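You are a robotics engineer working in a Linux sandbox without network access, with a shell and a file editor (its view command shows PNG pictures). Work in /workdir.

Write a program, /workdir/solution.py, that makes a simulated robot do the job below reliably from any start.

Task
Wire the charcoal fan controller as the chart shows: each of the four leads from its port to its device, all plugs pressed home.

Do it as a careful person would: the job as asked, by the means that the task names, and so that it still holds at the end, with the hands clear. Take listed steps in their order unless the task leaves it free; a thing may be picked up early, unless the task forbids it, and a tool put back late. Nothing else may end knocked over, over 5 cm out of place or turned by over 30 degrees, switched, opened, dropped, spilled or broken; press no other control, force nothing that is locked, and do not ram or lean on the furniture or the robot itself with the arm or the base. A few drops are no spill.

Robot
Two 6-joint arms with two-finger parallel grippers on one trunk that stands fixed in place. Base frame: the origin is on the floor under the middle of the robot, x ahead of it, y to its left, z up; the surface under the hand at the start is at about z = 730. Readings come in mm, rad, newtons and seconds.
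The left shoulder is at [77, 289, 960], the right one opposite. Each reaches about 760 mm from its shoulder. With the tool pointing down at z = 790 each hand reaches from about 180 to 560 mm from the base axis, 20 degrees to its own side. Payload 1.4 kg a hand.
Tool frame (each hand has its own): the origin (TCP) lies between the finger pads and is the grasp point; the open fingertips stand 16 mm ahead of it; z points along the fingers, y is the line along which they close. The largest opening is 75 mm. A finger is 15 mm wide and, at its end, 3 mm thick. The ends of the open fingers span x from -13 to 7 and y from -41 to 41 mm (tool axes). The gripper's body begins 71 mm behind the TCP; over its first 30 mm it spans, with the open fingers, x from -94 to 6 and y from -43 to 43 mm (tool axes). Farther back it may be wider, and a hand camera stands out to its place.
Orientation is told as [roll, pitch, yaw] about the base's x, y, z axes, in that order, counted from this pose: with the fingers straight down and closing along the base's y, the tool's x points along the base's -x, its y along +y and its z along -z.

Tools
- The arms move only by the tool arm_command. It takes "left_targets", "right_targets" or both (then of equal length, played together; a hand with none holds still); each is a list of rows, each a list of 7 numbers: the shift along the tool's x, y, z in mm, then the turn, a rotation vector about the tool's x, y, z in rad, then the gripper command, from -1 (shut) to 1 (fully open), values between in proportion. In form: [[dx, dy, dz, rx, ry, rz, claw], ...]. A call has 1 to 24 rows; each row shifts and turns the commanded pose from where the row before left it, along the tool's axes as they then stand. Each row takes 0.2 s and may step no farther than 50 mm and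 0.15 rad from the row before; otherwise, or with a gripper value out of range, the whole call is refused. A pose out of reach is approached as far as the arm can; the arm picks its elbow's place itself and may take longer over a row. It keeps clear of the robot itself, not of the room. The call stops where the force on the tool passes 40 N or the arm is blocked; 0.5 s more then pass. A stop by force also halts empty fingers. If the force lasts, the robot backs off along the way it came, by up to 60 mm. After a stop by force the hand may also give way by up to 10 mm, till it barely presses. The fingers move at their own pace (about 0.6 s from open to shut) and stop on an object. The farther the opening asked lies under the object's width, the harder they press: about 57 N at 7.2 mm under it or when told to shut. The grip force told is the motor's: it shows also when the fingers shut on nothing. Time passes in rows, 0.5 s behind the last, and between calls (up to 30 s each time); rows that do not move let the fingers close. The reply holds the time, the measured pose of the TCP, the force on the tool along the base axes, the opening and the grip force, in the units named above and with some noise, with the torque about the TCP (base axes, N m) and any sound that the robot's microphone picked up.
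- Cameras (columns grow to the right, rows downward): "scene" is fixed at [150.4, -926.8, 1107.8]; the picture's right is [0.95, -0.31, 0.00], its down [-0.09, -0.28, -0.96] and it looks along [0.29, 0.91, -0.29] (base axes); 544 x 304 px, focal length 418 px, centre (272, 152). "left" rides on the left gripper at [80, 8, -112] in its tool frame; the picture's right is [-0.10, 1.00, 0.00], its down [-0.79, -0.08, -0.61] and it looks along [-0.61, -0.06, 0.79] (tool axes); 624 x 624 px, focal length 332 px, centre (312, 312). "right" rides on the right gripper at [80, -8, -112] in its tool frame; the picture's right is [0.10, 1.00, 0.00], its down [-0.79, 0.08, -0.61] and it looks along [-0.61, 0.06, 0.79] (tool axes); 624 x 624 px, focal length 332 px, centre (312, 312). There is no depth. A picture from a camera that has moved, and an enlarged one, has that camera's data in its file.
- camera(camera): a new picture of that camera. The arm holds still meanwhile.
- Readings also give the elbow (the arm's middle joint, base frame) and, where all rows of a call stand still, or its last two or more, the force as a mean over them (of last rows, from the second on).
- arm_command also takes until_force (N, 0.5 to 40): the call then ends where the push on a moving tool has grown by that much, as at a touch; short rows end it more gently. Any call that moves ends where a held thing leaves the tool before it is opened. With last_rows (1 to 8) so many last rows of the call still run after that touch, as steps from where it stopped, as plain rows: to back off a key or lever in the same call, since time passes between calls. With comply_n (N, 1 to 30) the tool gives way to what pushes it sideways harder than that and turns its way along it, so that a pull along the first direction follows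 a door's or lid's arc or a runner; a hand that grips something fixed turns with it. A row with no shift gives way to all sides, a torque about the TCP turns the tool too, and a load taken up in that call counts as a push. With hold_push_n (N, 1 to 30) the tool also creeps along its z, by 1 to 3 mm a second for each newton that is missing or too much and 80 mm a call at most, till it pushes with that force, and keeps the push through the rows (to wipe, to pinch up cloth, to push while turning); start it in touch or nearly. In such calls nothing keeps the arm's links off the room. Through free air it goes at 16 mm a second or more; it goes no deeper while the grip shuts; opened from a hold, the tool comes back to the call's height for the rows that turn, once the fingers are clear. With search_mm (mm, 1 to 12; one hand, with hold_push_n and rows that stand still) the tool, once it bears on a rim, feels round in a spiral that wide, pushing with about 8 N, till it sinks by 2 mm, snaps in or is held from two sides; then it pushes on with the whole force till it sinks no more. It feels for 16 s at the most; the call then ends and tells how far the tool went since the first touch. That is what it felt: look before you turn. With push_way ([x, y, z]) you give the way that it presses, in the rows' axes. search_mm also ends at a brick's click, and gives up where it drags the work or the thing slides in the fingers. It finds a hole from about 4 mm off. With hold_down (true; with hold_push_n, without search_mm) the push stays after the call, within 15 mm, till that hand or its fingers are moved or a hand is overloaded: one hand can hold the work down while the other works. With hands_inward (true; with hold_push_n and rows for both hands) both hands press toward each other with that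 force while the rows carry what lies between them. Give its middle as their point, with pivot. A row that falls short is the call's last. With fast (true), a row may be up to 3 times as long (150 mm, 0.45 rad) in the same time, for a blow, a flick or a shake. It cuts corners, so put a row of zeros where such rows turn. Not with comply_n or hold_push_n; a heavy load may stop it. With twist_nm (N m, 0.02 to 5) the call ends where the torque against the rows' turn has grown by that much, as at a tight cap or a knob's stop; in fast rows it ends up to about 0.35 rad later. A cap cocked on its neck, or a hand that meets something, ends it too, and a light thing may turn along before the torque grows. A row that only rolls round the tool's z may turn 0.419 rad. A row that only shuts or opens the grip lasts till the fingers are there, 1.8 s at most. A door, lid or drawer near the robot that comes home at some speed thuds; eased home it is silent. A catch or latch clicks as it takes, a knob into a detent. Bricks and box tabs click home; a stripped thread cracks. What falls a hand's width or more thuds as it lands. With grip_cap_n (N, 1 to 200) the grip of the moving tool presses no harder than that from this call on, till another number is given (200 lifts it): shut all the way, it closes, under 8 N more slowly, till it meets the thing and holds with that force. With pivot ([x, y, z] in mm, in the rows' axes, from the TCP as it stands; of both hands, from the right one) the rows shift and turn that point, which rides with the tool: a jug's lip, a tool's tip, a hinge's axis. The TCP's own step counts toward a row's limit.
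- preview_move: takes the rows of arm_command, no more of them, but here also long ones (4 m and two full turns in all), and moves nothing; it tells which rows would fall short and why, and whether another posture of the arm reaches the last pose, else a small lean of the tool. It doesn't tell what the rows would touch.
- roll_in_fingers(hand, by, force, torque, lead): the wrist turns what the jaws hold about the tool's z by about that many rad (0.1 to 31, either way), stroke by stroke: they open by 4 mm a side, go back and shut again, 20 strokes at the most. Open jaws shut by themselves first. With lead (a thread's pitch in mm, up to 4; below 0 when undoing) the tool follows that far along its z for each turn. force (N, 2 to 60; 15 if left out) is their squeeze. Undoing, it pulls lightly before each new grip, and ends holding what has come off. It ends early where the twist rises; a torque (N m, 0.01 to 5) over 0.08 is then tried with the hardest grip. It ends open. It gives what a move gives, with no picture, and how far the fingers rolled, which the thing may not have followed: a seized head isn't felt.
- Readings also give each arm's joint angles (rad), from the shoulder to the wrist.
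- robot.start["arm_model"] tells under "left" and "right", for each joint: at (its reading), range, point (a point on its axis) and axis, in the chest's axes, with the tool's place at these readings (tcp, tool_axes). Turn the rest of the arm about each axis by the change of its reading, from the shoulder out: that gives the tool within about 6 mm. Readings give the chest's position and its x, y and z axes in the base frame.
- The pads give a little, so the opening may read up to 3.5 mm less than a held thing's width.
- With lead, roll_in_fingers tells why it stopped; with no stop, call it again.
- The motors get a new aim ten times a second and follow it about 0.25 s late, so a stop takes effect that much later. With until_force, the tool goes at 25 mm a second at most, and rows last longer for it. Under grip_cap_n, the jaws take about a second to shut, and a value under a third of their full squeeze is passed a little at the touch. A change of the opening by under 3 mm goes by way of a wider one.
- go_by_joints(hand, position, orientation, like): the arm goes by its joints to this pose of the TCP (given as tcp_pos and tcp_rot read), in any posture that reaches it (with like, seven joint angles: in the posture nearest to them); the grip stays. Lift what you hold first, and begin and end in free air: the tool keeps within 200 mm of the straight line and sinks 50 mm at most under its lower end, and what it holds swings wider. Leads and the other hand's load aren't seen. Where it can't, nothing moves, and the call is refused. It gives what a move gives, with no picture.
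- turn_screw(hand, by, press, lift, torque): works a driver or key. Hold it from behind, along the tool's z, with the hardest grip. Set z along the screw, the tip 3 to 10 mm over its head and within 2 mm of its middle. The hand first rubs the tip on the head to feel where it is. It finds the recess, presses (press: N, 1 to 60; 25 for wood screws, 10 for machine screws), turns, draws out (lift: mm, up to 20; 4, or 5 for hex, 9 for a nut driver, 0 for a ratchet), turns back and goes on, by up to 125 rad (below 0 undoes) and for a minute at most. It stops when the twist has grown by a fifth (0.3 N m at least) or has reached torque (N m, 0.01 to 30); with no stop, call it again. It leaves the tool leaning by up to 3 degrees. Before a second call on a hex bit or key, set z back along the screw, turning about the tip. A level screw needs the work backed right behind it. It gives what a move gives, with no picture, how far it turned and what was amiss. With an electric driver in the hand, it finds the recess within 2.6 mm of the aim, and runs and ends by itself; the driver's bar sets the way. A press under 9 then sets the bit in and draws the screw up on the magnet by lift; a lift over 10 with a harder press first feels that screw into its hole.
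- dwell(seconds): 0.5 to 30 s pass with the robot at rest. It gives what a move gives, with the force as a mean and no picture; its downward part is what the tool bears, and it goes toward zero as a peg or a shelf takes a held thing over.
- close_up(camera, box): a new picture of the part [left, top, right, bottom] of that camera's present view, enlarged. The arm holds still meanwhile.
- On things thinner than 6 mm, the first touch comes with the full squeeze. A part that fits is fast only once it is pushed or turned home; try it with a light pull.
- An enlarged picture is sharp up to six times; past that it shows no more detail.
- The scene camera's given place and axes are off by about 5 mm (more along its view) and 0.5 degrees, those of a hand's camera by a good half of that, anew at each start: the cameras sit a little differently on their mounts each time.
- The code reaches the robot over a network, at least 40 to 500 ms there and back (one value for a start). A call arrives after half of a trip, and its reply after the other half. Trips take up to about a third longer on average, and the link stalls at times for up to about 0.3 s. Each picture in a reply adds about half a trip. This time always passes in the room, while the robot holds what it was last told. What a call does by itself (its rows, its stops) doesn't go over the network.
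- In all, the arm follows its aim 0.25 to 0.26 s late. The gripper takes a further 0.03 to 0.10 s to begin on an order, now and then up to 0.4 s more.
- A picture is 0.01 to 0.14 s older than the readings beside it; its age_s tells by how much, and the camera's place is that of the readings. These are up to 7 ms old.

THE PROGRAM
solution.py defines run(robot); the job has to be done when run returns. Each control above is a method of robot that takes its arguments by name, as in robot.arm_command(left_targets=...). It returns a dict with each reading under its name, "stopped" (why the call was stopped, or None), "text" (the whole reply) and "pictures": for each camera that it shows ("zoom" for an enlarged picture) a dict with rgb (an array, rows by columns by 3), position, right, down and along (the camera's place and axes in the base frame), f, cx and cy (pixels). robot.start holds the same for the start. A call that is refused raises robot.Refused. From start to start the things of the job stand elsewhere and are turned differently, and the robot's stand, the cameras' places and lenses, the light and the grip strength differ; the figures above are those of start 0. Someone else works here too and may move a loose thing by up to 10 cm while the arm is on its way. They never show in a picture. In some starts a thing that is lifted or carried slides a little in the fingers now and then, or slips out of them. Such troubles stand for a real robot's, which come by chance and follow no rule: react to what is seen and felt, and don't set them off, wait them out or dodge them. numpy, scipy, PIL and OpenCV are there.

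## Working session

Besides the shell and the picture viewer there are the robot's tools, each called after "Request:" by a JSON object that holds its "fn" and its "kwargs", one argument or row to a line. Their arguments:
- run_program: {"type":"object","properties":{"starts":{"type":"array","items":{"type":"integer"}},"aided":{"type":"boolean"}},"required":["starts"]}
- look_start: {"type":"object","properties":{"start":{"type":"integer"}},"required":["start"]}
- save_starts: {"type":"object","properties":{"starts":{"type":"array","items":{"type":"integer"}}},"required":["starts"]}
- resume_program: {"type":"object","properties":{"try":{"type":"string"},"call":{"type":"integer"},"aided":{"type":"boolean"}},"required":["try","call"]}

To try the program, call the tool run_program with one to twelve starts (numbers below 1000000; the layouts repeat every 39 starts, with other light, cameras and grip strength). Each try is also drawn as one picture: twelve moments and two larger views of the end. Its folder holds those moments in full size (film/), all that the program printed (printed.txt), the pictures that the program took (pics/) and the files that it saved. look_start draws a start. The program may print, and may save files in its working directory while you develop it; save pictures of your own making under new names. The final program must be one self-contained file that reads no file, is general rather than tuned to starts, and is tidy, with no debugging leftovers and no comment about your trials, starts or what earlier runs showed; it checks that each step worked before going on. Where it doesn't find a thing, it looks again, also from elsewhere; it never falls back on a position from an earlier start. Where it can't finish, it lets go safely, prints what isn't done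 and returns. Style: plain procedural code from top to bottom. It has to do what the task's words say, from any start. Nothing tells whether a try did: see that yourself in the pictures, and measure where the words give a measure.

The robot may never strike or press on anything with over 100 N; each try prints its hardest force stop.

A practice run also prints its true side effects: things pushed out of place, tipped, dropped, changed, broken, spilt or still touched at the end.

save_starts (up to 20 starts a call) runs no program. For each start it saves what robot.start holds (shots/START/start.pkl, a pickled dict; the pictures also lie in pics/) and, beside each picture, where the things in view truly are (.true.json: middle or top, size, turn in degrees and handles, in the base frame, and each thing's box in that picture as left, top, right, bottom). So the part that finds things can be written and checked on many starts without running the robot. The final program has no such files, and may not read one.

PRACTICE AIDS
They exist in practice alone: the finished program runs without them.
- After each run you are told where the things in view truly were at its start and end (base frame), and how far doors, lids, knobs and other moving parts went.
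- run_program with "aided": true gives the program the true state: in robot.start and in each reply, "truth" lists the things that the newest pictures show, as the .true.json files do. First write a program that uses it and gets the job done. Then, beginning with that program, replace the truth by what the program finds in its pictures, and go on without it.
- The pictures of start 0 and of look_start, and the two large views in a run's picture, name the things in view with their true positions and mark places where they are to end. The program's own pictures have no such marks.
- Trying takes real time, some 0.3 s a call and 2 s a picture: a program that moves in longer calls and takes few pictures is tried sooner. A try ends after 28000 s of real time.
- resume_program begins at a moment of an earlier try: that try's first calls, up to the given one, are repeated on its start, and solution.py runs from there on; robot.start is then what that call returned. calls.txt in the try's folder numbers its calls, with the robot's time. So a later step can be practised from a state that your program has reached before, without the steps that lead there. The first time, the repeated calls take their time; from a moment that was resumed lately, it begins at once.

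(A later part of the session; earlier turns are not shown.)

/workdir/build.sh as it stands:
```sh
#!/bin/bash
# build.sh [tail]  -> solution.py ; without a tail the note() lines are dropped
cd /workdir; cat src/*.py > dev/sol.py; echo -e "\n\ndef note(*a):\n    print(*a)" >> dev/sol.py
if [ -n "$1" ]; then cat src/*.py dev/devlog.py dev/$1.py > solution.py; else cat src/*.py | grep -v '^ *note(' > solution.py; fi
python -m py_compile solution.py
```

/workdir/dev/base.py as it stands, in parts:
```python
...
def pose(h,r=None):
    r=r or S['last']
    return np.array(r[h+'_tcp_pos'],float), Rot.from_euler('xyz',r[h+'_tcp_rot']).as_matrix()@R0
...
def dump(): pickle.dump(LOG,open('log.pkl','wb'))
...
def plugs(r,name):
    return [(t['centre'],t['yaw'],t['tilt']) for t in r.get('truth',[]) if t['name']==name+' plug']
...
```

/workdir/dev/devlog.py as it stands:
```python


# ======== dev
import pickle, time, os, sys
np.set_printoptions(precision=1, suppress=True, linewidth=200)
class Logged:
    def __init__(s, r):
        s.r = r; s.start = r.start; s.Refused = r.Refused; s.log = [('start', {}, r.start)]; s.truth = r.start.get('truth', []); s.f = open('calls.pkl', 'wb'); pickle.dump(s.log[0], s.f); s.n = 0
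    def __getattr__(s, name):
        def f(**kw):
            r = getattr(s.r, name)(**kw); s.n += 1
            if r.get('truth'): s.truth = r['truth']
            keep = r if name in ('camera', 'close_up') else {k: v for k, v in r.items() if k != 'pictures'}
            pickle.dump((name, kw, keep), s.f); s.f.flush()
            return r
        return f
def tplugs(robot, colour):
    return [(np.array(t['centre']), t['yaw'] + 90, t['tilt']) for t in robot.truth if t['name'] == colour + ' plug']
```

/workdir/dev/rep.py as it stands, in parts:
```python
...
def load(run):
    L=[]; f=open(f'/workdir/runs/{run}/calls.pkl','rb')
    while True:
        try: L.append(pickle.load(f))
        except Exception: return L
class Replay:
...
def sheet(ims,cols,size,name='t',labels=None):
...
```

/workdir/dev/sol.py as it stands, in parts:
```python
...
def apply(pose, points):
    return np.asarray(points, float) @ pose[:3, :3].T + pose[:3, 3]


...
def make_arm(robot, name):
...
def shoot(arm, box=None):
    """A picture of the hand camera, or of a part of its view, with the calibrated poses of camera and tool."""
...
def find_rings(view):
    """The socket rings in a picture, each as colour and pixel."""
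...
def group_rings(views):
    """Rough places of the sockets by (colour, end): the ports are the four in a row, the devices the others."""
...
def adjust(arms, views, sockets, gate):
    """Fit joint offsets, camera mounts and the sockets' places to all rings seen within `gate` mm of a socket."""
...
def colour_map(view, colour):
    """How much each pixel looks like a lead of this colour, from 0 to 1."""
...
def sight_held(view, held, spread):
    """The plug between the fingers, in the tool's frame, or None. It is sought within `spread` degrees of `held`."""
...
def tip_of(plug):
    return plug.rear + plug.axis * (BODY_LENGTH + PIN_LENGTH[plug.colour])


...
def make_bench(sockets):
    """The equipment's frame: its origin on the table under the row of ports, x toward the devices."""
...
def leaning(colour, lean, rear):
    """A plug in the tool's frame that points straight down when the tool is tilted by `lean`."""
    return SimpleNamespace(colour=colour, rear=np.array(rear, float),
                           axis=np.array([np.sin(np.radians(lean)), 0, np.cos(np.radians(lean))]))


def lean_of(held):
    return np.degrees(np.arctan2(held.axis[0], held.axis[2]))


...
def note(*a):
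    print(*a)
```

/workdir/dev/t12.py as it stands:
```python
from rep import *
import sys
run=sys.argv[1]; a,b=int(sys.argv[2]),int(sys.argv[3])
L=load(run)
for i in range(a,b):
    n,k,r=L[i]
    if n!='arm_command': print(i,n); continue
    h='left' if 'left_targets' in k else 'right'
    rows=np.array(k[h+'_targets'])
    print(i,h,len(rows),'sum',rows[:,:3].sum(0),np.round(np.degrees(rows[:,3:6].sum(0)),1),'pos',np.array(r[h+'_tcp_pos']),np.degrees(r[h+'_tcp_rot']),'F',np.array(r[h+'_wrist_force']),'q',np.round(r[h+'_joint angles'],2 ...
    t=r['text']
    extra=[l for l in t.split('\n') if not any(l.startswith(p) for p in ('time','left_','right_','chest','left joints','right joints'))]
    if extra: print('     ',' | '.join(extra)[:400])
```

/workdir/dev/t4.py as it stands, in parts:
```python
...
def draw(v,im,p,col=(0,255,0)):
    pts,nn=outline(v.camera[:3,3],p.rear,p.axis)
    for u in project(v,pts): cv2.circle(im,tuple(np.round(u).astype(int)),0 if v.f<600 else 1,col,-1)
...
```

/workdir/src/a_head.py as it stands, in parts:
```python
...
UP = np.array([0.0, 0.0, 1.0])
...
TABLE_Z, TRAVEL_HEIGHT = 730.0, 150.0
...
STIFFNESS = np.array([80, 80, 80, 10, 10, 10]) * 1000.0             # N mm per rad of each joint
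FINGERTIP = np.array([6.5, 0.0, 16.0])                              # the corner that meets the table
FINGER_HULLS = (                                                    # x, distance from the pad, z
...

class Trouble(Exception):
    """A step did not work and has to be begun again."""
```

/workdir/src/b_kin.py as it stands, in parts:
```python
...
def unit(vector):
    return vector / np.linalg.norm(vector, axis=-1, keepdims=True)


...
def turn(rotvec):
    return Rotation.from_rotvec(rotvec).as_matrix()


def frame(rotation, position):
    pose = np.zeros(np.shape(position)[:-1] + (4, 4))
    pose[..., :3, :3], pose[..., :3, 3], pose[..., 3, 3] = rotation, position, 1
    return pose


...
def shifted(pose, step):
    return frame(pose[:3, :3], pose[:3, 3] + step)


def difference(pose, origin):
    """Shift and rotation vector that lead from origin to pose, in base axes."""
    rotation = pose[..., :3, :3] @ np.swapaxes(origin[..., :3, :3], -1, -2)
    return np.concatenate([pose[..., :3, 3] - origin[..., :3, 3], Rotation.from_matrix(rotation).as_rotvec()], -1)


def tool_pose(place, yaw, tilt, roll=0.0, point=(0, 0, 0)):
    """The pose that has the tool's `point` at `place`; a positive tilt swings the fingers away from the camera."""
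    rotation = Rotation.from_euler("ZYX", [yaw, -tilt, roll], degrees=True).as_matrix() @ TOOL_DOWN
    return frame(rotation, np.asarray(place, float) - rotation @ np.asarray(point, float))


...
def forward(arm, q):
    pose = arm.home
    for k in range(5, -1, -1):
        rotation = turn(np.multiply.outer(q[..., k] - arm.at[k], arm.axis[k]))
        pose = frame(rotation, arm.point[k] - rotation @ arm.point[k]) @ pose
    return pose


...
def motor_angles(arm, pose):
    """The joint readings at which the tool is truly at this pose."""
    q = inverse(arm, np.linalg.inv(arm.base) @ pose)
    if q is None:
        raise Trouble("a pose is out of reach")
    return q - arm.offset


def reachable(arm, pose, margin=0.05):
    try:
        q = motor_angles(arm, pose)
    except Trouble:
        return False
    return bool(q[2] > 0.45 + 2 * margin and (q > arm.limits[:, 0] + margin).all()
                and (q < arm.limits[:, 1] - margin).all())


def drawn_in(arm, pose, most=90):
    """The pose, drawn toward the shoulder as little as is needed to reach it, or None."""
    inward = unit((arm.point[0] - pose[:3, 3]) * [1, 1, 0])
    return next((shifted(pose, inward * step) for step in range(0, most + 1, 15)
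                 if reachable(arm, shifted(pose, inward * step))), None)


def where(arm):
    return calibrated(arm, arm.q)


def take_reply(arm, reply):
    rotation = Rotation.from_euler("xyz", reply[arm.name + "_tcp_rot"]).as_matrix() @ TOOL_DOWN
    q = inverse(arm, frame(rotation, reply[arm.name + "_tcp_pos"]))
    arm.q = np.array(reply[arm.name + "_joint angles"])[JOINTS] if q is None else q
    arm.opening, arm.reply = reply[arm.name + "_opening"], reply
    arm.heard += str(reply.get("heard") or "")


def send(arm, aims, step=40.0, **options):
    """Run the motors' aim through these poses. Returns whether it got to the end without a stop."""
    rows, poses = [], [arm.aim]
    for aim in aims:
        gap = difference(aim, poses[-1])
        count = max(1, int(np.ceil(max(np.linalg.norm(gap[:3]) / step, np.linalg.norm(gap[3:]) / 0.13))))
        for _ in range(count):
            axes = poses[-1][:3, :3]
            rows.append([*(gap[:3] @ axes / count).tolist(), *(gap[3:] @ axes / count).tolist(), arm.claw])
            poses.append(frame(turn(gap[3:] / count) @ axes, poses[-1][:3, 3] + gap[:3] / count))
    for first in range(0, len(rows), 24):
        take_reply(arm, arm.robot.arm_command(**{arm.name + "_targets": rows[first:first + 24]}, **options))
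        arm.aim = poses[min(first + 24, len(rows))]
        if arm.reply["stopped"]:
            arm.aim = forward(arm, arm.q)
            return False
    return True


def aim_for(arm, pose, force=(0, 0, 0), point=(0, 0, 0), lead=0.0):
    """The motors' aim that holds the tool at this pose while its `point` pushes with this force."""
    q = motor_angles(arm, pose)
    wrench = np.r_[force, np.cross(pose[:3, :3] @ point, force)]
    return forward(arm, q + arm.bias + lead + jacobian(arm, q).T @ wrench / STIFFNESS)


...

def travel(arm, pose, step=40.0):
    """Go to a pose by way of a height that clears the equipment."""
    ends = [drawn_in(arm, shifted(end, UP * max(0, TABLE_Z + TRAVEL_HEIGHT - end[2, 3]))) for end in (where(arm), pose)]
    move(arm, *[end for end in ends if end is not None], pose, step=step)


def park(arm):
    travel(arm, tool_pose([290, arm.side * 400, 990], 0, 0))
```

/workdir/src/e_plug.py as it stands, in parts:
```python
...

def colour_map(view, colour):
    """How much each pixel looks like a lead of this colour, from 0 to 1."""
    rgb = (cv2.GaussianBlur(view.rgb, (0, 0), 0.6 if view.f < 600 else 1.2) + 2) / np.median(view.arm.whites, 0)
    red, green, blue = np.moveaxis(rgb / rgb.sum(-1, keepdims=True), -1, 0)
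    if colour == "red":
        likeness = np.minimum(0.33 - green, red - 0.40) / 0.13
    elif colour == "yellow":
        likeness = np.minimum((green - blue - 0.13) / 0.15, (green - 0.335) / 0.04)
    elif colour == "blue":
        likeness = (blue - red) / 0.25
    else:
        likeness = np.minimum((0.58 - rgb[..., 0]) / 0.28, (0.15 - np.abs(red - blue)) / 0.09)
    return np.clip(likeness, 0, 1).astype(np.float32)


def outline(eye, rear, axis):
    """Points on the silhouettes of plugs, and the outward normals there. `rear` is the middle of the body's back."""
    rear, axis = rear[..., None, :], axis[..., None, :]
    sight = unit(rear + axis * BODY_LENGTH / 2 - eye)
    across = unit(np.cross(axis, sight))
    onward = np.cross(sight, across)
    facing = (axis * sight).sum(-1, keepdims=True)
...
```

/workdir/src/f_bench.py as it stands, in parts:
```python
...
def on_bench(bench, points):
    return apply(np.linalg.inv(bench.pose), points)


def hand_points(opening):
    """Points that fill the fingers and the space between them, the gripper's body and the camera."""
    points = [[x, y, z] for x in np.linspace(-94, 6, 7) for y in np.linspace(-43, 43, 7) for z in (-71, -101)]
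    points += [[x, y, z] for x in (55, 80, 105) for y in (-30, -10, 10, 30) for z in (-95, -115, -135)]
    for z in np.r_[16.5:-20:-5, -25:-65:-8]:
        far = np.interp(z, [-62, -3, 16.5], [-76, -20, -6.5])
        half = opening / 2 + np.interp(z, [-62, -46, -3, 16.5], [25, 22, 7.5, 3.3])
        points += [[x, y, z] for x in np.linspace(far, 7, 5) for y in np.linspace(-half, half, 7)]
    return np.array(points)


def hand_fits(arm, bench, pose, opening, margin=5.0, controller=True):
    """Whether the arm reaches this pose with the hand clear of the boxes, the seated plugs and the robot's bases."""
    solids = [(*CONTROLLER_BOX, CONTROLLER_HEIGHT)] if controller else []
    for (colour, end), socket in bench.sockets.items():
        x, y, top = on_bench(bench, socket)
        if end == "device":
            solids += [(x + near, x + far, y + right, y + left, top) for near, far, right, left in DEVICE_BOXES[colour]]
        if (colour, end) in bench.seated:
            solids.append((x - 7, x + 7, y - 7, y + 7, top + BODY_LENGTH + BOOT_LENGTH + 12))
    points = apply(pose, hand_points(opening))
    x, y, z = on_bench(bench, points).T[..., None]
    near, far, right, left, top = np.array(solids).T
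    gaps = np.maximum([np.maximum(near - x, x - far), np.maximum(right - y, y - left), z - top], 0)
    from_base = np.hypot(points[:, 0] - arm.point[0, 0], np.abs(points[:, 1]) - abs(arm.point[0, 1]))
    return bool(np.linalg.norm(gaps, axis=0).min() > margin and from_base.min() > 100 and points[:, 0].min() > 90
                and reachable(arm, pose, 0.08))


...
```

View /workdir/view/t.png

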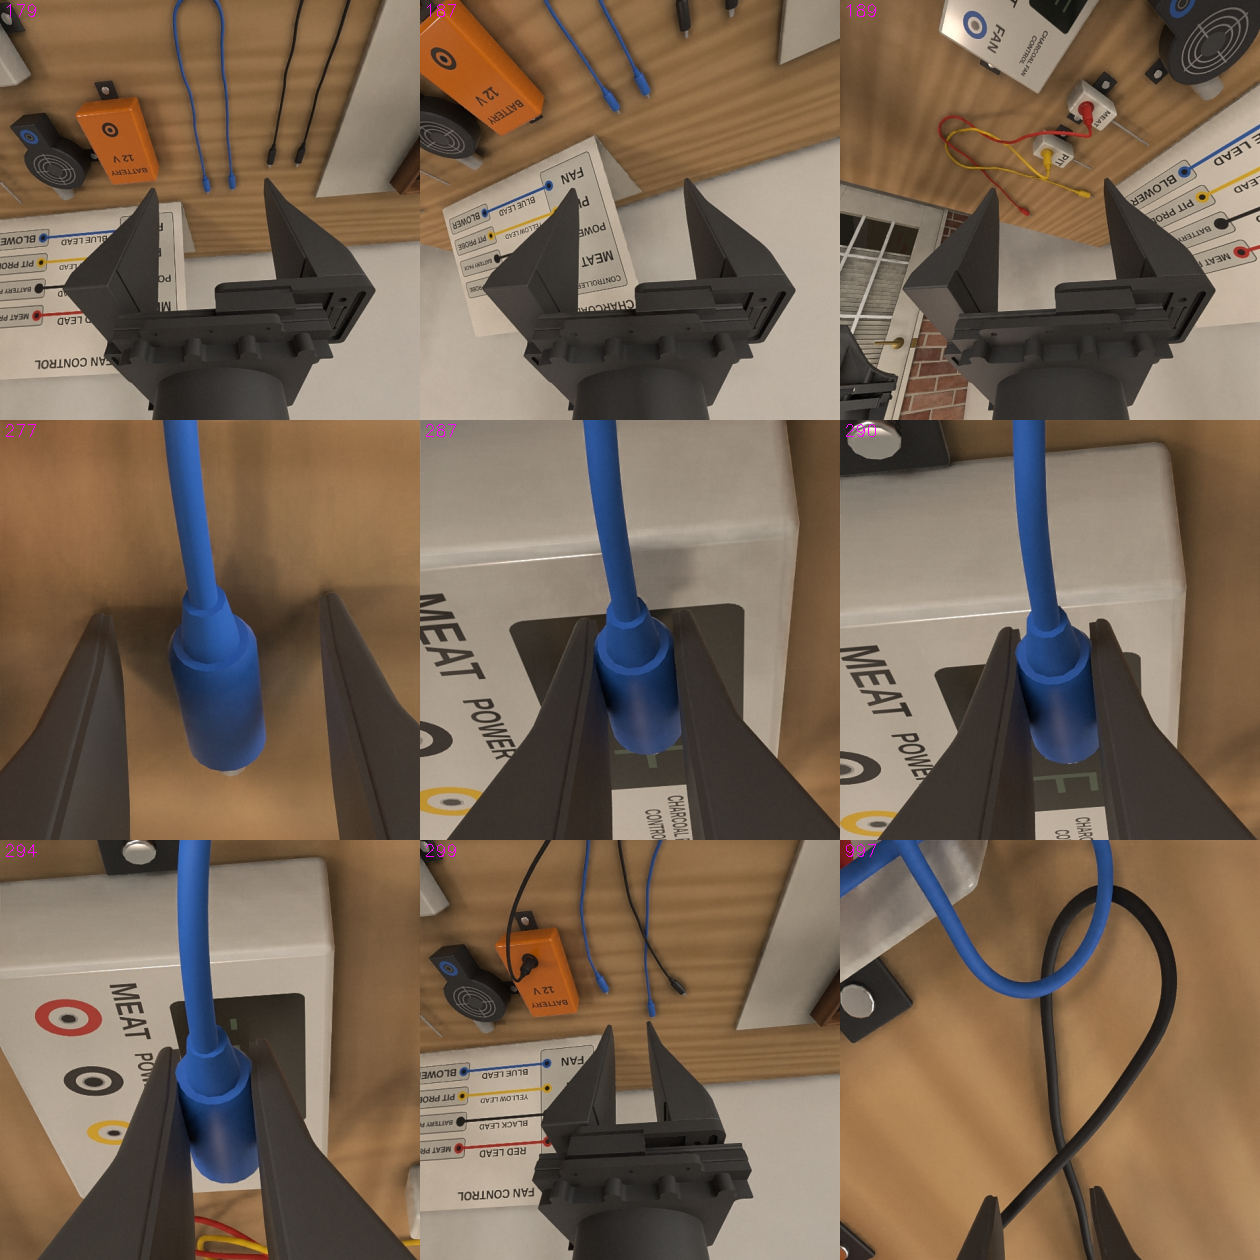

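```bash
cd /workdir/dev && cat t4.py; cat > t14.py <<'E'
# cache calibrated survey views with truth
from rep import *
import sol,sys
def cache(run):
    R=Replay(run); arms=[make_arm(R,n) for n in ('left','right')]
    views=[]; 
    allp=[(i,n,k,r) for i,(n,k,r) in enumerate(R.L) if n in('camera','close_up')]
    ncal=int(open(f'/workdir/runs/{run}/notes.txt').readline().split()[0])
    op={'left':75,'right':75}; out=[]
    class One:
        def camera(s,**k): return s.r
        def close_up(s,**k): return s.r
    one=One()
    for a in arms: a.robot=one
    for i,(n,k,r) in enumerate(R.L):
        if 'left_opening' in r:
            for a in arms: a.opening=r[a.name+'_opening']
        if n in('camera','close_up'):
            arm=arms[k['camera']=='right']; one.r=r
            v=shoot(arm,k.get('box')); v.i=i; v.truth=r.get('truth',[]); v.kind=n
            if i<=ncal: v.rings=find_rings(v); views.append(v)
            else: v.rgb=v.rgb.astype(np.uint8); out.append(v)
        if i==ncal:
            s=group_rings(views); s=adjust(arms,views,adjust(arms,views,s,50),4); bench=make_bench(s)
    for a in arms: a.robot=None; a.reply=None
    for v in views: v.rgb=v.rgb.astype(np.uint8)
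    pickle.dump((arms,bench,views,out),open(f'/workdir/runs/{run}/views.pkl','wb'))
    print(run,bench.pose[:3,3],len(out))
if __name__=='__main__':
    for run in sys.argv[1:]: cache(run)
E
export OMP_NUM_THREADS=1; (python t14.py 021_start0 021_start25 &  python t14.py 021_start35 021_start1; wait); df -h /workdir | tail -1; free -g | head -2
```

```text
from rep import *
import sol,time
def views_of(run):
    L=load(run); r=SimpleNamespace(start=L[0][2]); arms={n:make_arm(r,n) for n in('left','right')}; V=[]
    for i,(n,k,rr) in enumerate(L[1:],1):
        if n in('camera','close_up'):
            a=arms[k['camera']]; a.robot=SimpleNamespace(camera=lambda **k:rr,close_up=lambda **k:rr)
            v=shoot(a,k.get('box')); v.call=i; v.truth=rr.get('truth',[]); v.box=k.get('box'); V.append(v)
        elif 'left_tcp_pos' in rr:
            for a in arms.values(): take_reply(a,rr)
    return list(arms.values()),V
def calib(run,n):
    arms,V=views_of(run)
    for v in V[:n]: v.rings=find_rings(v)
    S=group_rings(V[:n]); S=adjust(arms,V[:n],adjust(arms,V[:n],S,50),4)
    for v in V: place_view(v)
    return arms,V,S
def draw(v,im,p,col=(0,255,0)):
    pts,nn=outline(v.camera[:3,3],p.rear,p.axis)
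    for u in project(v,pts): cv2.circle(im,tuple(np.round(u).astype(int)),0 if v.f<600 else 1,col,-1)
if __name__=='__main__':
  ims=[]
  for run,n in (('017_start25',12),('017_start1',14),('017_start0',13)):
    arms,V,S=calib(run,n); table=S['red','port'][2]-32
    for v in V[n:]:
        if v.box: continue
        im=v.rgb.astype(np.uint8).copy(); t=time.time(); M=[]
        for c in COLOURS:
            M.append(colour_map(v,c))
            for p in find_plugs(v,c,table):
                draw(v,im,p); print(run,v.call,c,round(float(p.score),2),p.rear,round(bearing(p.axis)))
        m=np.dstack([M[0]+M[2]+M[1],M[2]+M[1],M[3]+M[1]])*255
        ims.append(np.vstack([im[:350],m[:350]]))
    print(time.time()-t)
  sheet(ims[:12],4,520)
021_start0 [284.  -30.7 730.9] 164
021_start25 [337.5  75.4 729.4] 440
021_start35 [436.6  74.  729.5] 318
021_start1 [290.2 -76.3 727. ] 837
/dev/vda        252G  7.6G   74G  10% /
               total        used        free      shared  buff/cache   available
Mem:               3           0           2           0           0           3
```

```bash
cd /workdir/dev && cat > t15.py <<'E'
from rep import *
ims=[]
for run,ids in (('021_start25',(179,757,759,841)),('021_start1',(36,38)),('021_start35',(330,)),('021_start0',(36,))):
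    arms,bench,cal,V=pickle.load(open(f'/workdir/runs/{run}/views.pkl','rb'))
    for i in ids:
        v=min([v for v in V if v.kind=='camera'],key=lambda v:abs(v.i-i)); v.rgb=v.rgb.astype(np.float32)
        print(run,v.i,np.median(v.arm.whites,0))
        ims.append(np.vstack([v.rgb[:330],np.dstack([colour_map(v,'black')[:330]*255]*3)]))
sheet(ims,4,500)
E
python t15.py
```

```text
021_start25 179 [160.4 144.5 129.1]
021_start25 757 [160.4 144.5 129.1]
021_start25 759 [160.4 144.5 129.1]
021_start25 841 [160.4 144.5 129.1]
021_start1 36 [134.4 120.6 108.3]
021_start1 38 [134.4 120.6 108.3]
021_start35 330 [160.1 146.2 138.1]
021_start0 36 [129.6 119.7 110.7]
```

View /workdir/view/t.png

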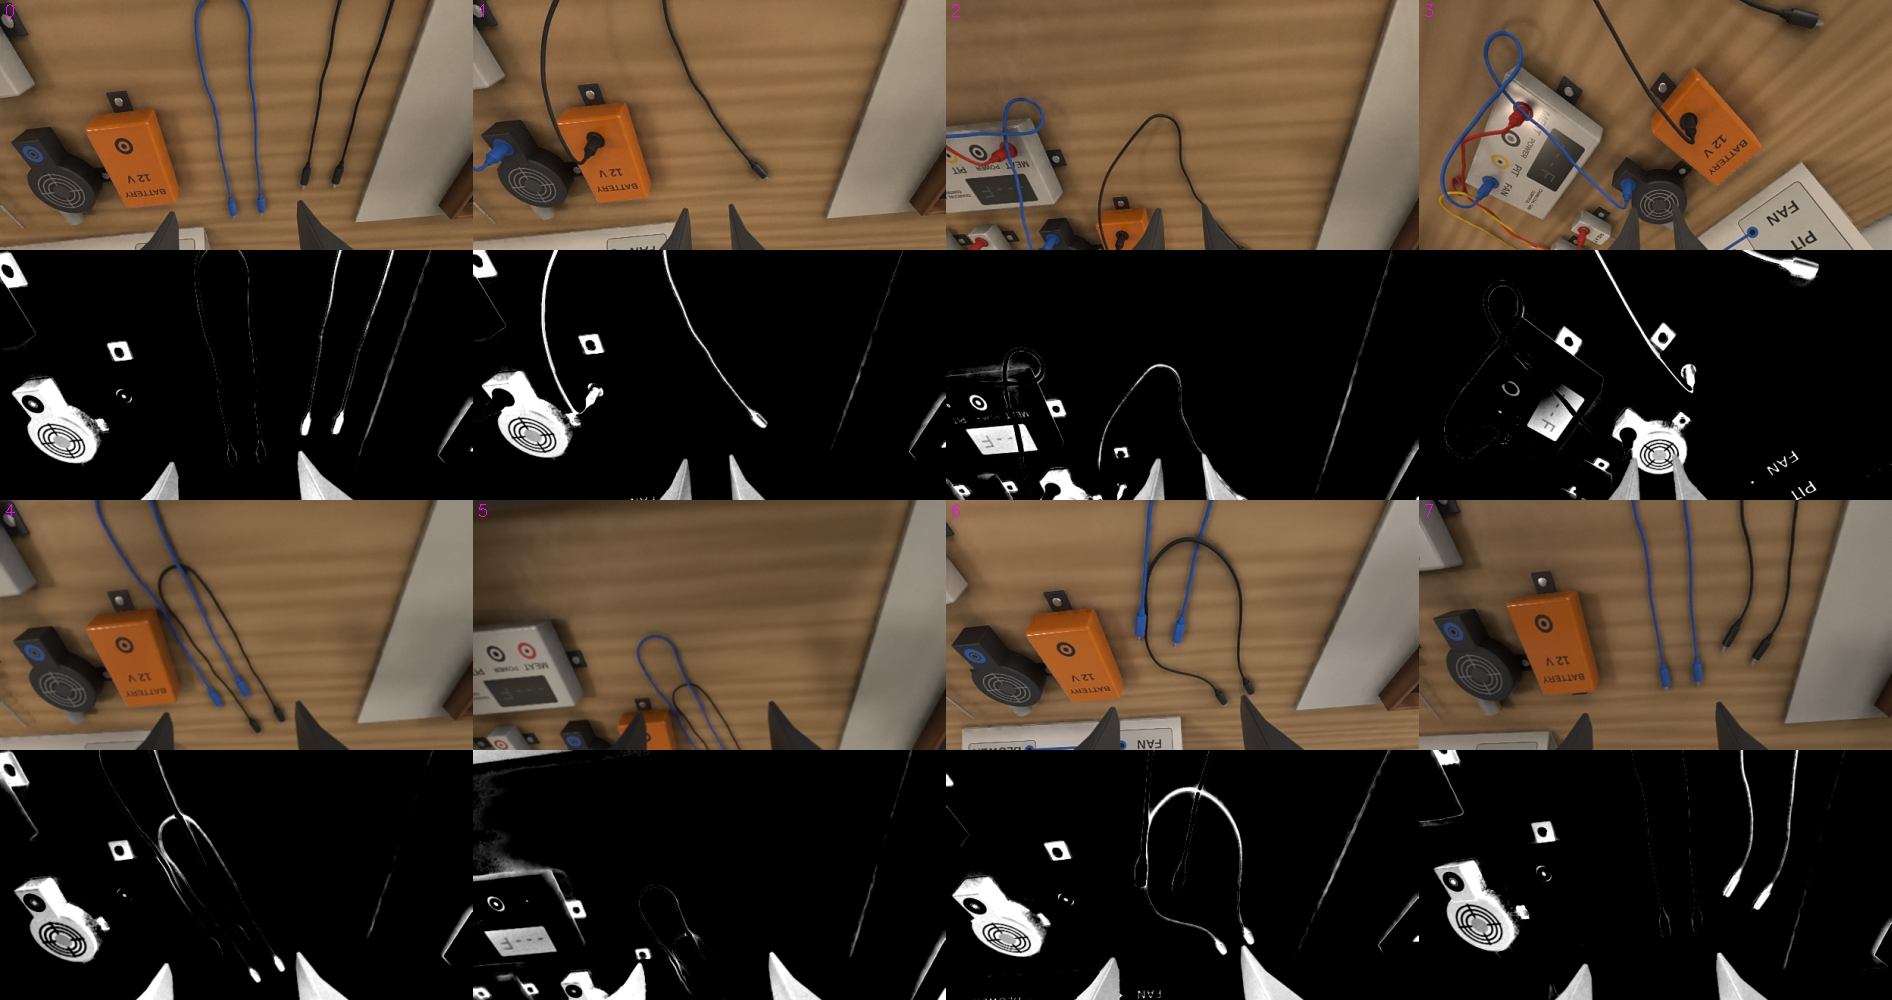

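```bash
cd /workdir && cp -r src dev/src_021 && python - <<'E'
import re
def sub(path, old, new, count=1):
    s=open(path).read(); assert old in s, (path, old); open(path,'w').write(s.replace(old,new,count))

sub('src/a_head.py','FINGERTIP = np','''PLATFORM_FRONT, PLATFORM_TOP = 170.0, 856.0                         # with the distance that the arms keep from it
FINGERTIP = np''')

s=open('src/b_kin.py').read()
a=s.index('def send('); b=s.index('def aim_for(')
s=s[:a]+'''def run_rows(arm, aims, step, options):
    """Run the motors' aim through these poses. Returns why the run ended early, or None."""
    rows, poses = [], [arm.aim]
    for aim in aims:
        gap = difference(aim, poses[-1])
        count = max(1, int(np.ceil(max(np.linalg.norm(gap[:3]) / step, np.linalg.norm(gap[3:]) / 0.13))))
        for _ in range(count):
            axes = poses[-1][:3, :3]
            rows.append([*(gap[:3] @ axes / count).tolist(), *(gap[3:] @ axes / count).tolist(), arm.claw])
            poses.append(frame(turn(gap[3:] / count) @ axes, poses[-1][:3, 3] + gap[:3] / count))
    for first in range(0, len(rows), 24):
        take_reply(arm, arm.robot.arm_command(**{arm.name + "_targets": rows[first:first + 24]}, **options))
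        arm.aim = poses[min(first + 24, len(rows))]
        if arm.reply["stopped"]:
            arm.aim = forward(arm, arm.q)
            return arm.reply["stopped"]
        if "out of reach" in arm.reply["text"]:
            return OUT_OF_REACH
    return None


def send(arm, aims, step=40.0, **options):
    """Like run_rows. A move out of reach leaves the motors' aim unknown, so the hand then rises to read it anew."""
    ending = run_rows(arm, aims, step, options)
    if ending:
        note("!!", ending[:90], where(arm)[:3, 3])
    if ending == OUT_OF_REACH and not run_rows(arm, [shifted(forward(arm, arm.q), UP * 40)], 20, {}) == "":
        arm.aim = forward(arm, arm.q + arm.bias)
    return ending


'''+s[b:]
open('src/b_kin.py','w').write(s)
E
grep -n "send(" src/*.py | grep -v "^src/b_kin.py.*def"
```

```text
src/b_kin.py:176:    if not send(arm, [aim_for(arm, pose) for pose in poses], **options):
src/b_kin.py:184:    send(arm, [aim_for(arm, pose, force, point, FRICTION_LAG * np.clip(gap / 0.002, -1, 1))], step)
src/b_kin.py:202:    send(arm, [arm.aim], grip_cap_n=force)
src/g_pick.py:35:    send(arm, [aim_for(arm, where(arm), -UP * 0.5, FINGERTIP)])
src/h_plug.py:55:    send(arm, [aim_for(arm, pose, inward * 1.5, held.rear) for pose in poses], 6)
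src/h_plug.py:63:        send(arm, [aim_for(arm, poses[-1], inward * push, held.rear)], 6)
src/h_plug.py:93:        if not send(arm, [aim_for(arm, shifted(pose, -UP * sunk), -UP * force, tip)], 8):
src/i_job.py:45:        send(arm, [shifted(forward(arm, arm.q), UP * 60)], 15)
```

```bash
cd /workdir/dev && python t12.py 021_start25 276 289 | cut -c1-170; python t12.py 021_start25 314 321 | cut -c1-170; cat > t16.py <<'E'
from rep import *
from t4 import draw
import sys
run=sys.argv[1]; colour=sys.argv[2]; ids=[int(a) for a in sys.argv[3].split(',')]
arms,bench,cal,V=pickle.load(open(f'/workdir/runs/{run}/views.pkl','rb')); ims=[]; lab=[]
for i in ids:
    v=min(V,key=lambda v:abs(v.i-i)); v.rgb=v.rgb.astype(np.float32)
    p=sight_held(v,leaning(colour,int(sys.argv[4]),(-3,0,9)),int(sys.argv[5])); im=v.rgb.astype(np.uint8).copy()
    if p:
        print(v.i,p.rear,round(lean_of(p),1),round(p.score,2),'tip',tip_of(p)); draw(v,im,SimpleNamespace(rear=apply(v.tool,p.rear),axis=v.tool[:3,:3]@p.axis))
    ims.append(np.vstack([im,np.dstack([colour_map(v,colour)*255]*3)])); lab.append(v.i)
sheet(ims,len(ims),760,labels=lab)
E
python t16.py 021_start25 yellow 63,65,67,79,93 28 24
```

```text
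276 left 1 sum [ -7.2  -0.  -10.5] [ 0.3 -0.9 -0.4] pos [528.9 329.9 743.3] [  1.1 -11.5   7.5] F [-3.8 -0.3  1. ] q [-0.06, 1.0, 0.0, 1.3, 0.65, 1.6, 0.07]
277 close_up
278 left 1 sum [0. 0. 0.] [-0. -0.  0.] pos [530.4 330.2 743.6] [  1.  -11.9   7.5] F [-0.1  0.3  0.4] q [-0.06, 0.99, 0.0, 1.3, 0.64, 1.6, 0.07]
279 left 3 sum [ -7.5   0.7 -21.2] [ 0.1 -0.6 -0. ] pos [529.3 329.9 757.6] [  1.  -11.9   7.5] F [ 2.4  0.3 -0.9] q [-0.06, 0.96, 0.0, 1.3, 0.68, 1.6, 0.07]
280 left 1 sum [0. 0. 0.] [-0. -0.  0.] pos [527.9 329.8 757.3] [  1.1 -11.6   7.4] F [ 1.2 -0.9 -0.8] q [-0.06, 0.96, 0.0, 1.3, 0.68, 1.6, 0.07]
281 left 21 sum [ -39.6 -157.8  -59.7] [ -4.8  27.  100.7] pos [402.3 189.7 796.4] [ -3.3  20.3 -92.4] F [-0.8 -0.7  0.3] q [0.54, 0.8, 0.0, 1.57, 0.99, 1.85, -1.03]
282 left 1 sum [-7.3  2.2  8.9] [-0.4  0.3 -0.2] pos [401.7 187.3 784.5] [ -3.5  20.7 -93. ] F [-0.9  0.6  1.2] q [0.55, 0.83, 0.0, 1.58, 0.97, 1.86, -1.03]
283 left 1 sum [ 2.4 -3.4 -0.6] [0.8 1.  0.4] pos [399.6 188.9 784.8] [ -4.2  21.8 -93.6] F [-2.8  2.3  1.4] q [0.56, 0.84, 0.0, 1.57, 0.98, 1.87, -1.03]
284 left 1 sum [0. 0. 0.] [ 0. -0.  0.] pos [399.1 188.8 784.9] [ -4.3  21.9 -93.8] F [-1.8  1.3  0.3] q [0.56, 0.84, 0.0, 1.57, 0.99, 1.87, -1.03]
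285 left 3 sum [-12.7  -0.8  -4.7] [ 0.4 -0.7 -0.1] pos [398.8 178.3 785.7] [ -4.5  22.2 -93.6] F [ 1.6 -0.3 -0.4] q [0.58, 0.86, 0.0, 1.52, 1.02, 1.86, -1.0]
286 left 9 sum [-16.1  -0.2 -10.8] [ -2.  -50.2   0.2] pos [393.9 156.9 790.3] [ -3.7 -27.3 -90.3] F [ 3.1 -0.7 -1.1] q [0.3, 0.54, 0.0, 1.93, 0.59, 1.1, -1.27]
287 close_up
288 left 1 sum [0. 0. 0.] [ 0. -0.  0.] pos [393.9 157.2 790.2] [ -3.7 -27.3 -90.6] F [ 0.3 -0.5 -0.8] q [0.3, 0.54, 0.0, 1.93, 0.59, 1.1, -1.28]
314 left 1 sum [0. 0. 0.] [-0. -0.  0.] pos [527.4 318.6 754.9] [  1.7 -10.   11.9] F [ 0.3  0.2 -1.3] q [-0.04, 0.99, 0.0, 1.25, 0.73, 1.63, 0.17]
315 left 22 sum [ -22.9 -142.9  -62.5] [ -8.5  26.6 105.3] pos [399.  189.8 800. ] [ -3.4  22.4 -92.8] F [-0.6  0.3  0.5] q [0.56, 0.81, 0.0, 1.57, 1.02, 1.88, -1.01]
316 left 1 sum [-7.6  2.8  8.6] [-0.4  0.3  0.5] pos [399.3 189.3 787.6] [ -3.8  22.9 -93.4] F [0.5 0.7 0.6] q [0.56, 0.84, 0.0, 1.57, 1.0, 1.88, -1.01]
317 left 1 sum [0. 0. 0.] [-0.  0.  0.] pos [399.5 189.  786.7] [ -3.8  22.9 -93.5] F [-1.2  0.4  0.9] q [0.56, 0.84, 0.0, 1.57, 0.99, 1.88, -1.02]
318 left 3 sum [-11.1  -3.1  -4.3] [ 1.2 -0.  -0.4] pos [397.9 181.2 786.3] [ -4.8  23.9 -93.7] F [-1.   3.1  0.4] q [0.58, 0.88, 0.0, 1.52, 1.04, 1.88, -0.99]
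319 left 9 sum [-15.1  -0.7  -9.2] [ -2.  -51.9   0.2] pos [392.  173.5 787.1] [ -4.5 -24.  -89.3] F [ 2.7  1.4 -1.3] q [0.28, 0.55, 0.0, 1.93, 0.62, 1.15, -1.29]
320 left 1 sum [-2.9  0.6  0.6] [-0.  -0.6  0.3] pos [392.  173.1 787. ] [ -4.3 -24.2 -89.4] F [ 1.5  2.1 -0.6] q [0.28, 0.54, 0.0, 1.94, 0.61, 1.14, -1.29]
65 [-3.6 -0.1 12.1] 27.7 0.88 tip [15.2  0.1 48. ]
67 [-4.8  0.1 12.6] 32.3 0.81 tip [16.8  0.1 46.9]
79 [-2.  -0.4  8.3] 28.2 0.67 tip [17.2 -0.1 44. ]
93 [-4.7  0.  12.1] 33.0 0.78 tip [17.3 -0.  46.1]
```

View /workdir/view/t.png

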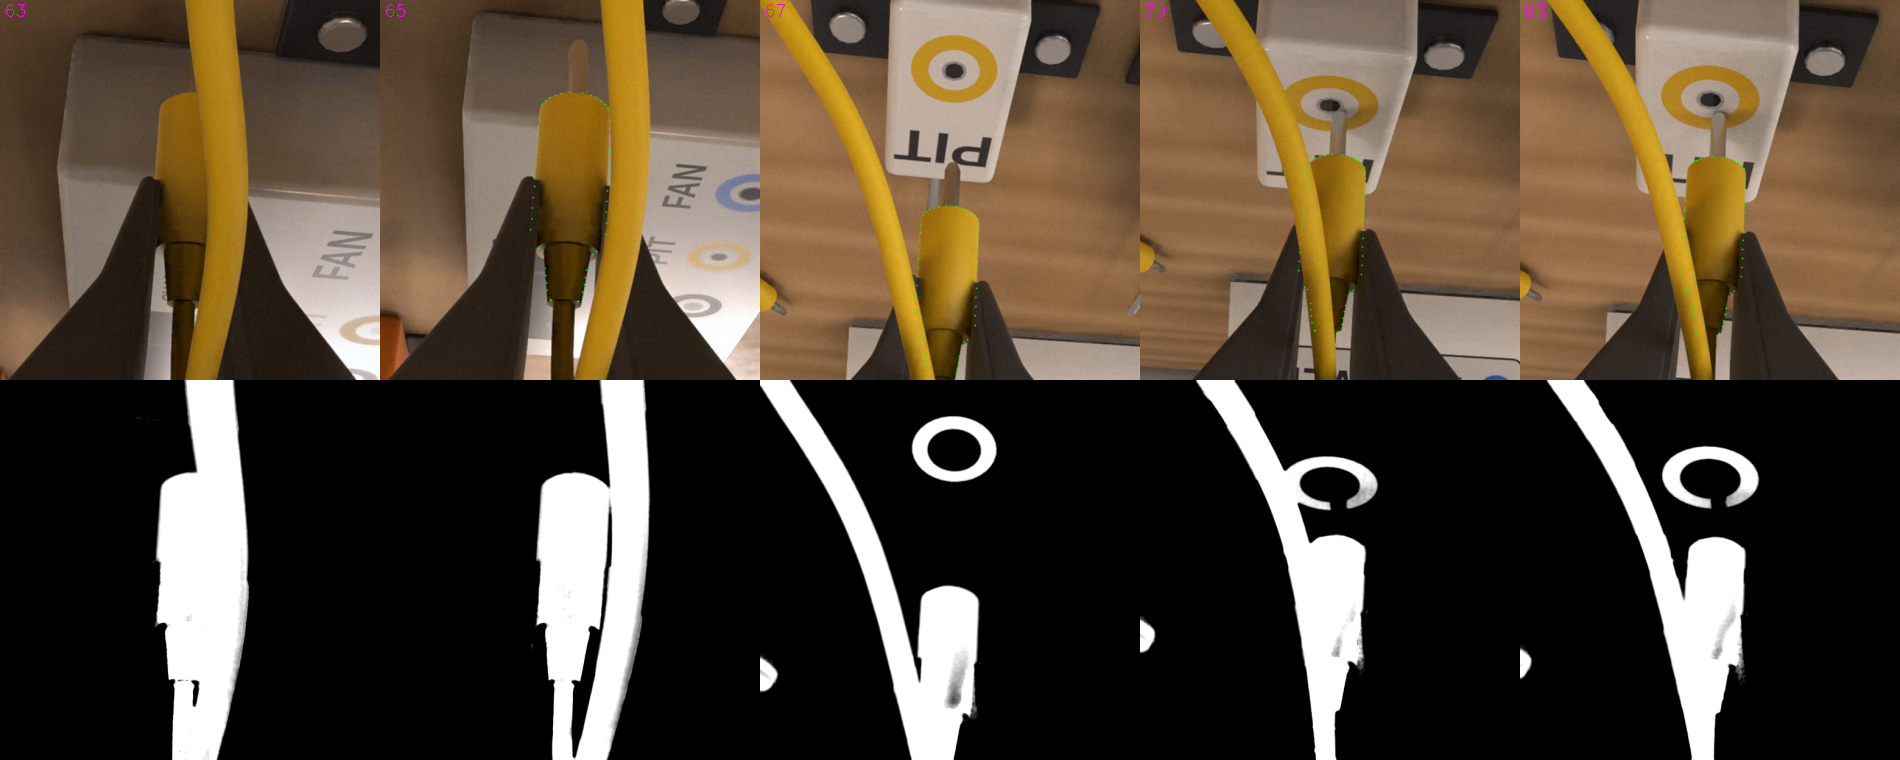

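```bash
cd /workdir && cat > dev/ed.py <<'E'
def sub(path, old, new, count=1):
    path='/workdir/src/'+path; s=open(path).read(); assert old in s, (path, old); open(path,'w').write(s.replace(old,new,count))
def put(path, name, text):
    """replace the top-level function `name` by text"""
    import re
    path='/workdir/src/'+path; s=open(path).read(); a=s.index('def %s('%name); assert a==0 or s[a-1]=='\n'
    m=re.search(r'\n\n\n(def |# ---|class )',s[a:]); b=a+m.start()+1 if m else len(s)
    text=text.strip('\n')
    s=s[:a]+text+'\n'+s[b:] if text else s[:a]+s[b+2:]
    open(path,'w').write(s)
E
cd dev && python - <<'E'
from ed import *
sub('a_head.py','''class Trouble(Exception):
    """A step did not work and has to be begun again."""
''','''class Trouble(Exception):
    """A step did not work and has to be begun again."""


class OutOfReach(Trouble):
    """The robot cut a move short, to keep within its joints' range and clear of itself."""
''')
put('b_kin.py','run_rows','''
def run_rows(arm, aims, step, **options):
    """Run the motors' aim through these poses, until the robot stops or shortens a row."""
    rows, poses = [], [arm.aim]
    for aim in aims:
        gap = difference(aim, poses[-1])
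        count = max(1, int(np.ceil(max(np.linalg.norm(gap[:3]) / step, np.linalg.norm(gap[3:]) / 0.13))))
        for _ in range(count):
            axes = poses[-1][:3, :3]
            rows.append([*(gap[:3] @ axes / count).tolist(), *(gap[3:] @ axes / count).tolist(), arm.claw])
            poses.append(frame(turn(gap[3:] / count) @ axes, poses[-1][:3, 3] + gap[:3] / count))
    for first in range(0, len(rows), 24):
        take_reply(arm, arm.robot.arm_command(**{arm.name + "_targets": rows[first:first + 24]}, **options))
        arm.aim = forward(arm, arm.q) if arm.reply["stopped"] else poses[min(first + 24, len(rows))]
        if arm.reply["stopped"] or "out of reach" in arm.reply["text"]:
            note("!!", (arm.reply["stopped"] or arm.reply["text"].split("as far as the arm can")[1])[:100], where(arm)[:3, 3])
            return False
    return True
''')
put('b_kin.py','send','''
def send(arm, aims, step=40.0, **options):
    """Run the motors' aim through these poses. After a shortened row it is unknown, and is read anew in free air."""
    if run_rows(arm, aims, step, **options):
        return
    if arm.reply["stopped"]:
        raise Trouble(arm.reply["stopped"])
    run_rows(arm, [shifted(forward(arm, arm.q), UP * 40)], 20)
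    arm.aim = forward(arm, arm.q + arm.bias)
    raise OutOfReach("a move was out of reach")
''')
put('b_kin.py','move','''
def move(arm, *poses, step=40.0):
    """Go through calibrated poses along straight lines."""
    send(arm, [aim_for(arm, pose) for pose in poses], step)
''')
put('b_kin.py','travel','''
def travel(arm, pose, step=40.0):
    """Go to a pose by way of a height that clears the equipment."""
    def way():
        ends = [shifted(end, UP * max(0, TABLE_Z + TRAVEL_HEIGHT - end[2, 3])) for end in (where(arm), pose)]
        return [end for end in (drawn_in(arm, end) for end in ends) if end is not None] + [pose]

    try:
        move(arm, *way(), step=step)
    except OutOfReach:
        move(arm, *way(), step=step)
''')
put('b_kin.py','reachable','''
def hand_points(opening):
    """Points that fill the fingers and the space between them, the gripper's body and the camera."""
    points = [[x, y, z] for x in np.linspace(-94, 6, 7) for y in np.linspace(-43, 43, 7) for z in (-71, -101)]
    points += [[x, y, z] for x, z in ((97, -99), (111, -117), (77, -143), (63, -125), (80, -112))
               for y in (-30, -10, 10, 30)]
    for z in np.r_[16.5:-20:-5, -25:-65:-8]:
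        far = np.interp(z, [-62, -3, 16.5], [-76, -20, -6.5])
        half = opening / 2 + np.interp(z, [-62, -46, -3, 16.5], [25, 22, 7.5, 3.3])
        points += [[x, y, z] for x in np.linspace(far, 7, 5) for y in np.linspace(-half, half, 7)]
    return np.array(points)


def clear_of_robot(arm, aim):
    """Whether this aim of the motors keeps the hand off the robot's platform and the arms' bases."""
    x, y, z = apply(aim, hand_points(30)).T
    from_base = np.hypot(x - arm.point[0, 0], np.abs(y) - abs(arm.point[0, 1]))
    return not (((x < PLATFORM_FRONT) & (z < PLATFORM_TOP)) | ((from_base < 95) & (z < arm.point[1, 2] + 70))).any()


def reachable(arm, pose, margin=0.05):
    try:
        q = motor_angles(arm, pose)
    except Trouble:
        return False
    return bool(q[2] > 0.45 + 2 * margin and (q > arm.limits[:, 0] + margin).all()
                and (q < arm.limits[:, 1] - margin).all() and clear_of_robot(arm, forward(arm, q)))
''')
put('f_bench.py','hand_points','')
sub('f_bench.py','''    """Whether the arm reaches this pose with the hand clear of the boxes, the seated plugs and the robot's bases."""''','''    """Whether the arm reaches this pose with the hand clear of the boxes and the seated plugs."""''')
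sub('f_bench.py','''    points = apply(pose, hand_points(opening))
    x, y, z = on_bench(bench, points).T[..., None]''','''    x, y, z = on_bench(bench, apply(pose, hand_points(opening))).T[..., None]''')
sub('f_bench.py','''    from_base = np.hypot(points[:, 0] - arm.point[0, 0], np.abs(points[:, 1]) - abs(arm.point[0, 1]))
    return bool(np.linalg.norm(gaps, axis=0).min() > margin and from_base.min() > 100 and points[:, 0].min() > 90
                and reachable(arm, pose, 0.08))''','''    return bool(np.linalg.norm(gaps, axis=0).min() > margin and reachable(arm, pose, 0.08))''')
E
cd .. && ./build.sh y1 && cd dev && python - <<'E'
from rep import *
import time
L=load('022_start0'); r=SimpleNamespace(start=L[0][2]); arm=make_arm(r,'left'); print(arm.point, arm.limits.T)
import re
out=pickle.load(open('../runs/022_start0/prev.pkl','rb'))
for x,y,yaw,tilt,rr in out:
    if y not in(100,250) or tilt!=28: continue
    m=re.search(r'\(row (\d): (.*?); short by ([\d.]+) mm',rr['text'])
    z=next((z for z in range(1000,700,-2) if not clear_of_robot(arm,tool_pose([x,y,z],yaw,tilt))),None)
    print((x,y,yaw),z,m and (m.group(1),700+float(m.group(3))),end=' | ')
t=time.time()
for _ in range(20): reachable(arm,tool_pose([400,100,800],0,20))
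print((time.time()-t)/20)
E
```

```text
[[  60.   299.9  919. ]
 [  76.8  289.   959.9]
 [ 148.5  242.5 1209.7]
 [ 359.9  105.4 1199.2]
 [ 393.4   83.6 1125.5]
 [ 360.3  104.8 1089.9]] [[-2.6 -1.5  0.  -1.5  0.  -2.1]
 [ 3.   2.1  3.1  1.5  3.1  2.1]]
(200, 100, 0) 814 ('3', 809.0) | (200, 100, -30) 836 ('3', 845.0) | (200, 100, -60) 978 ('3', 869.0) | (200, 100, -90) 830 ('3', 876.0) | (230, 100, 0) 814 ('3', 809.0) | (230, 100, -30) 814 ('3', 809.0) | (230, 100, -60) 814 ('3', 817.0) | (230, 100, -90) None None | (260, 100, 0) 814 ('3', 809.0) | (260, 100, -30) 814 ('3', 809.0) | (260, 100, -60) 814 None | (260, 100, -90) None None | (290, 100, 0) 814 ('3', 809.0) | (290, 100, -30) 814 ('3', 800.0) | (290, 100, -60) None None | (290, 100, -90) None None | (320, 100, 0) 804 None | (320, 100, -30) None None | (320, 100, -60) None None | (320, 100, -90) None None | (200, 250, 0) 988 ('2', 725.0) | (200, 250, -30) 988 ('2', 721.0) | (200, 250, -60) 988 ('3', 869.0) | (200, 250, -90) 830 ('3', 876.0) | (230, 250, 0) 988 ('3', 947.0) | (230, 250, -30) 988 ('3', 935.0) | (230, 250, -60) 988 ('3', 817.0) | (230, 250, -90) None None | (260, 250, 0) 988 ('3', 917.0) | (260, 250, -30) 988 ('3', 809.0) | (260, 250, -60) 814 None | (260, 250, -90) None None | (290, 250, 0) 978 ('3', 809.0) | (290, 250, -30) 978 ('3', 800.0) | (290, 250, -60) None None | (290, 250, -90) None None | (320, 250, 0) 804 None | (320, 250, -30) None None | (320, 250, -60) None None | (320, 250, -90) None None | 0.0039223432540893555
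```

```bash
cd /workdir/dev && python - <<'E'
from ed import *
sub('b_kin.py','(from_base < 95)','(from_base < 85)')
put('b_kin.py','drawn_in','''
def within_reach(arm, pose, most=90):
    """The pose, shifted toward the shoulder or away from it as little as is needed to reach it, or None."""
    inward = unit((arm.point[0] - pose[:3, 3]) * [1, 1, 0])
    poses = (shifted(pose, inward * step) for step in sorted(range(most, -most - 1, -15), key=abs))
    return next((pose for pose in poses if reachable(arm, pose)), None)
''')
import glob
for f in glob.glob('/workdir/src/*.py'):
    s=open(f).read(); open(f,'w').write(s.replace('drawn_in','within_reach'))

put('e_plug.py','colour_map','''
def colour_map(view, colour):
    """How much each pixel looks like a lead of this colour, from 0 to 1."""
    wide = view.f < 600
    rgb = (cv2.GaussianBlur(view.rgb, (0, 0), 0.6 if wide else 1.2) + 2) / np.median(view.arm.whites, 0)
    red, green, blue = np.moveaxis(rgb / rgb.sum(-1, keepdims=True), -1, 0)
    if colour == "red":
        likeness = np.minimum(0.33 - green, red - 0.40) / 0.13
    elif colour == "yellow":
        likeness = np.minimum((green - blue - 0.13) / 0.15, (green - 0.335) / 0.04)
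    elif colour == "blue":
        likeness = (blue - red) / 0.25
    elif wide:      # thin black things blur into the table, so they are judged against what is round them
        ground = cv2.medianBlur(view.rgb.astype(np.uint8), 45) / np.median(view.arm.whites, 0)
        darker = 1 - rgb / (ground + 0.02)
        likeness = np.minimum.reduce([(darker[..., 0] - 0.14) / 0.42, (darker[..., 2] + 0.04) / 0.15,
                                      (green - 0.28) / 0.03])
    else:
        likeness = np.minimum((0.58 - rgb[..., 0]) / 0.28, (0.15 - np.abs(red - blue)) / 0.09)
    return np.clip(likeness, 0, 1).astype(np.float32)
''')
E
cd .. && ./build.sh y1 && cd dev && python t15.py >/dev/null
```

```text
(no output)
```

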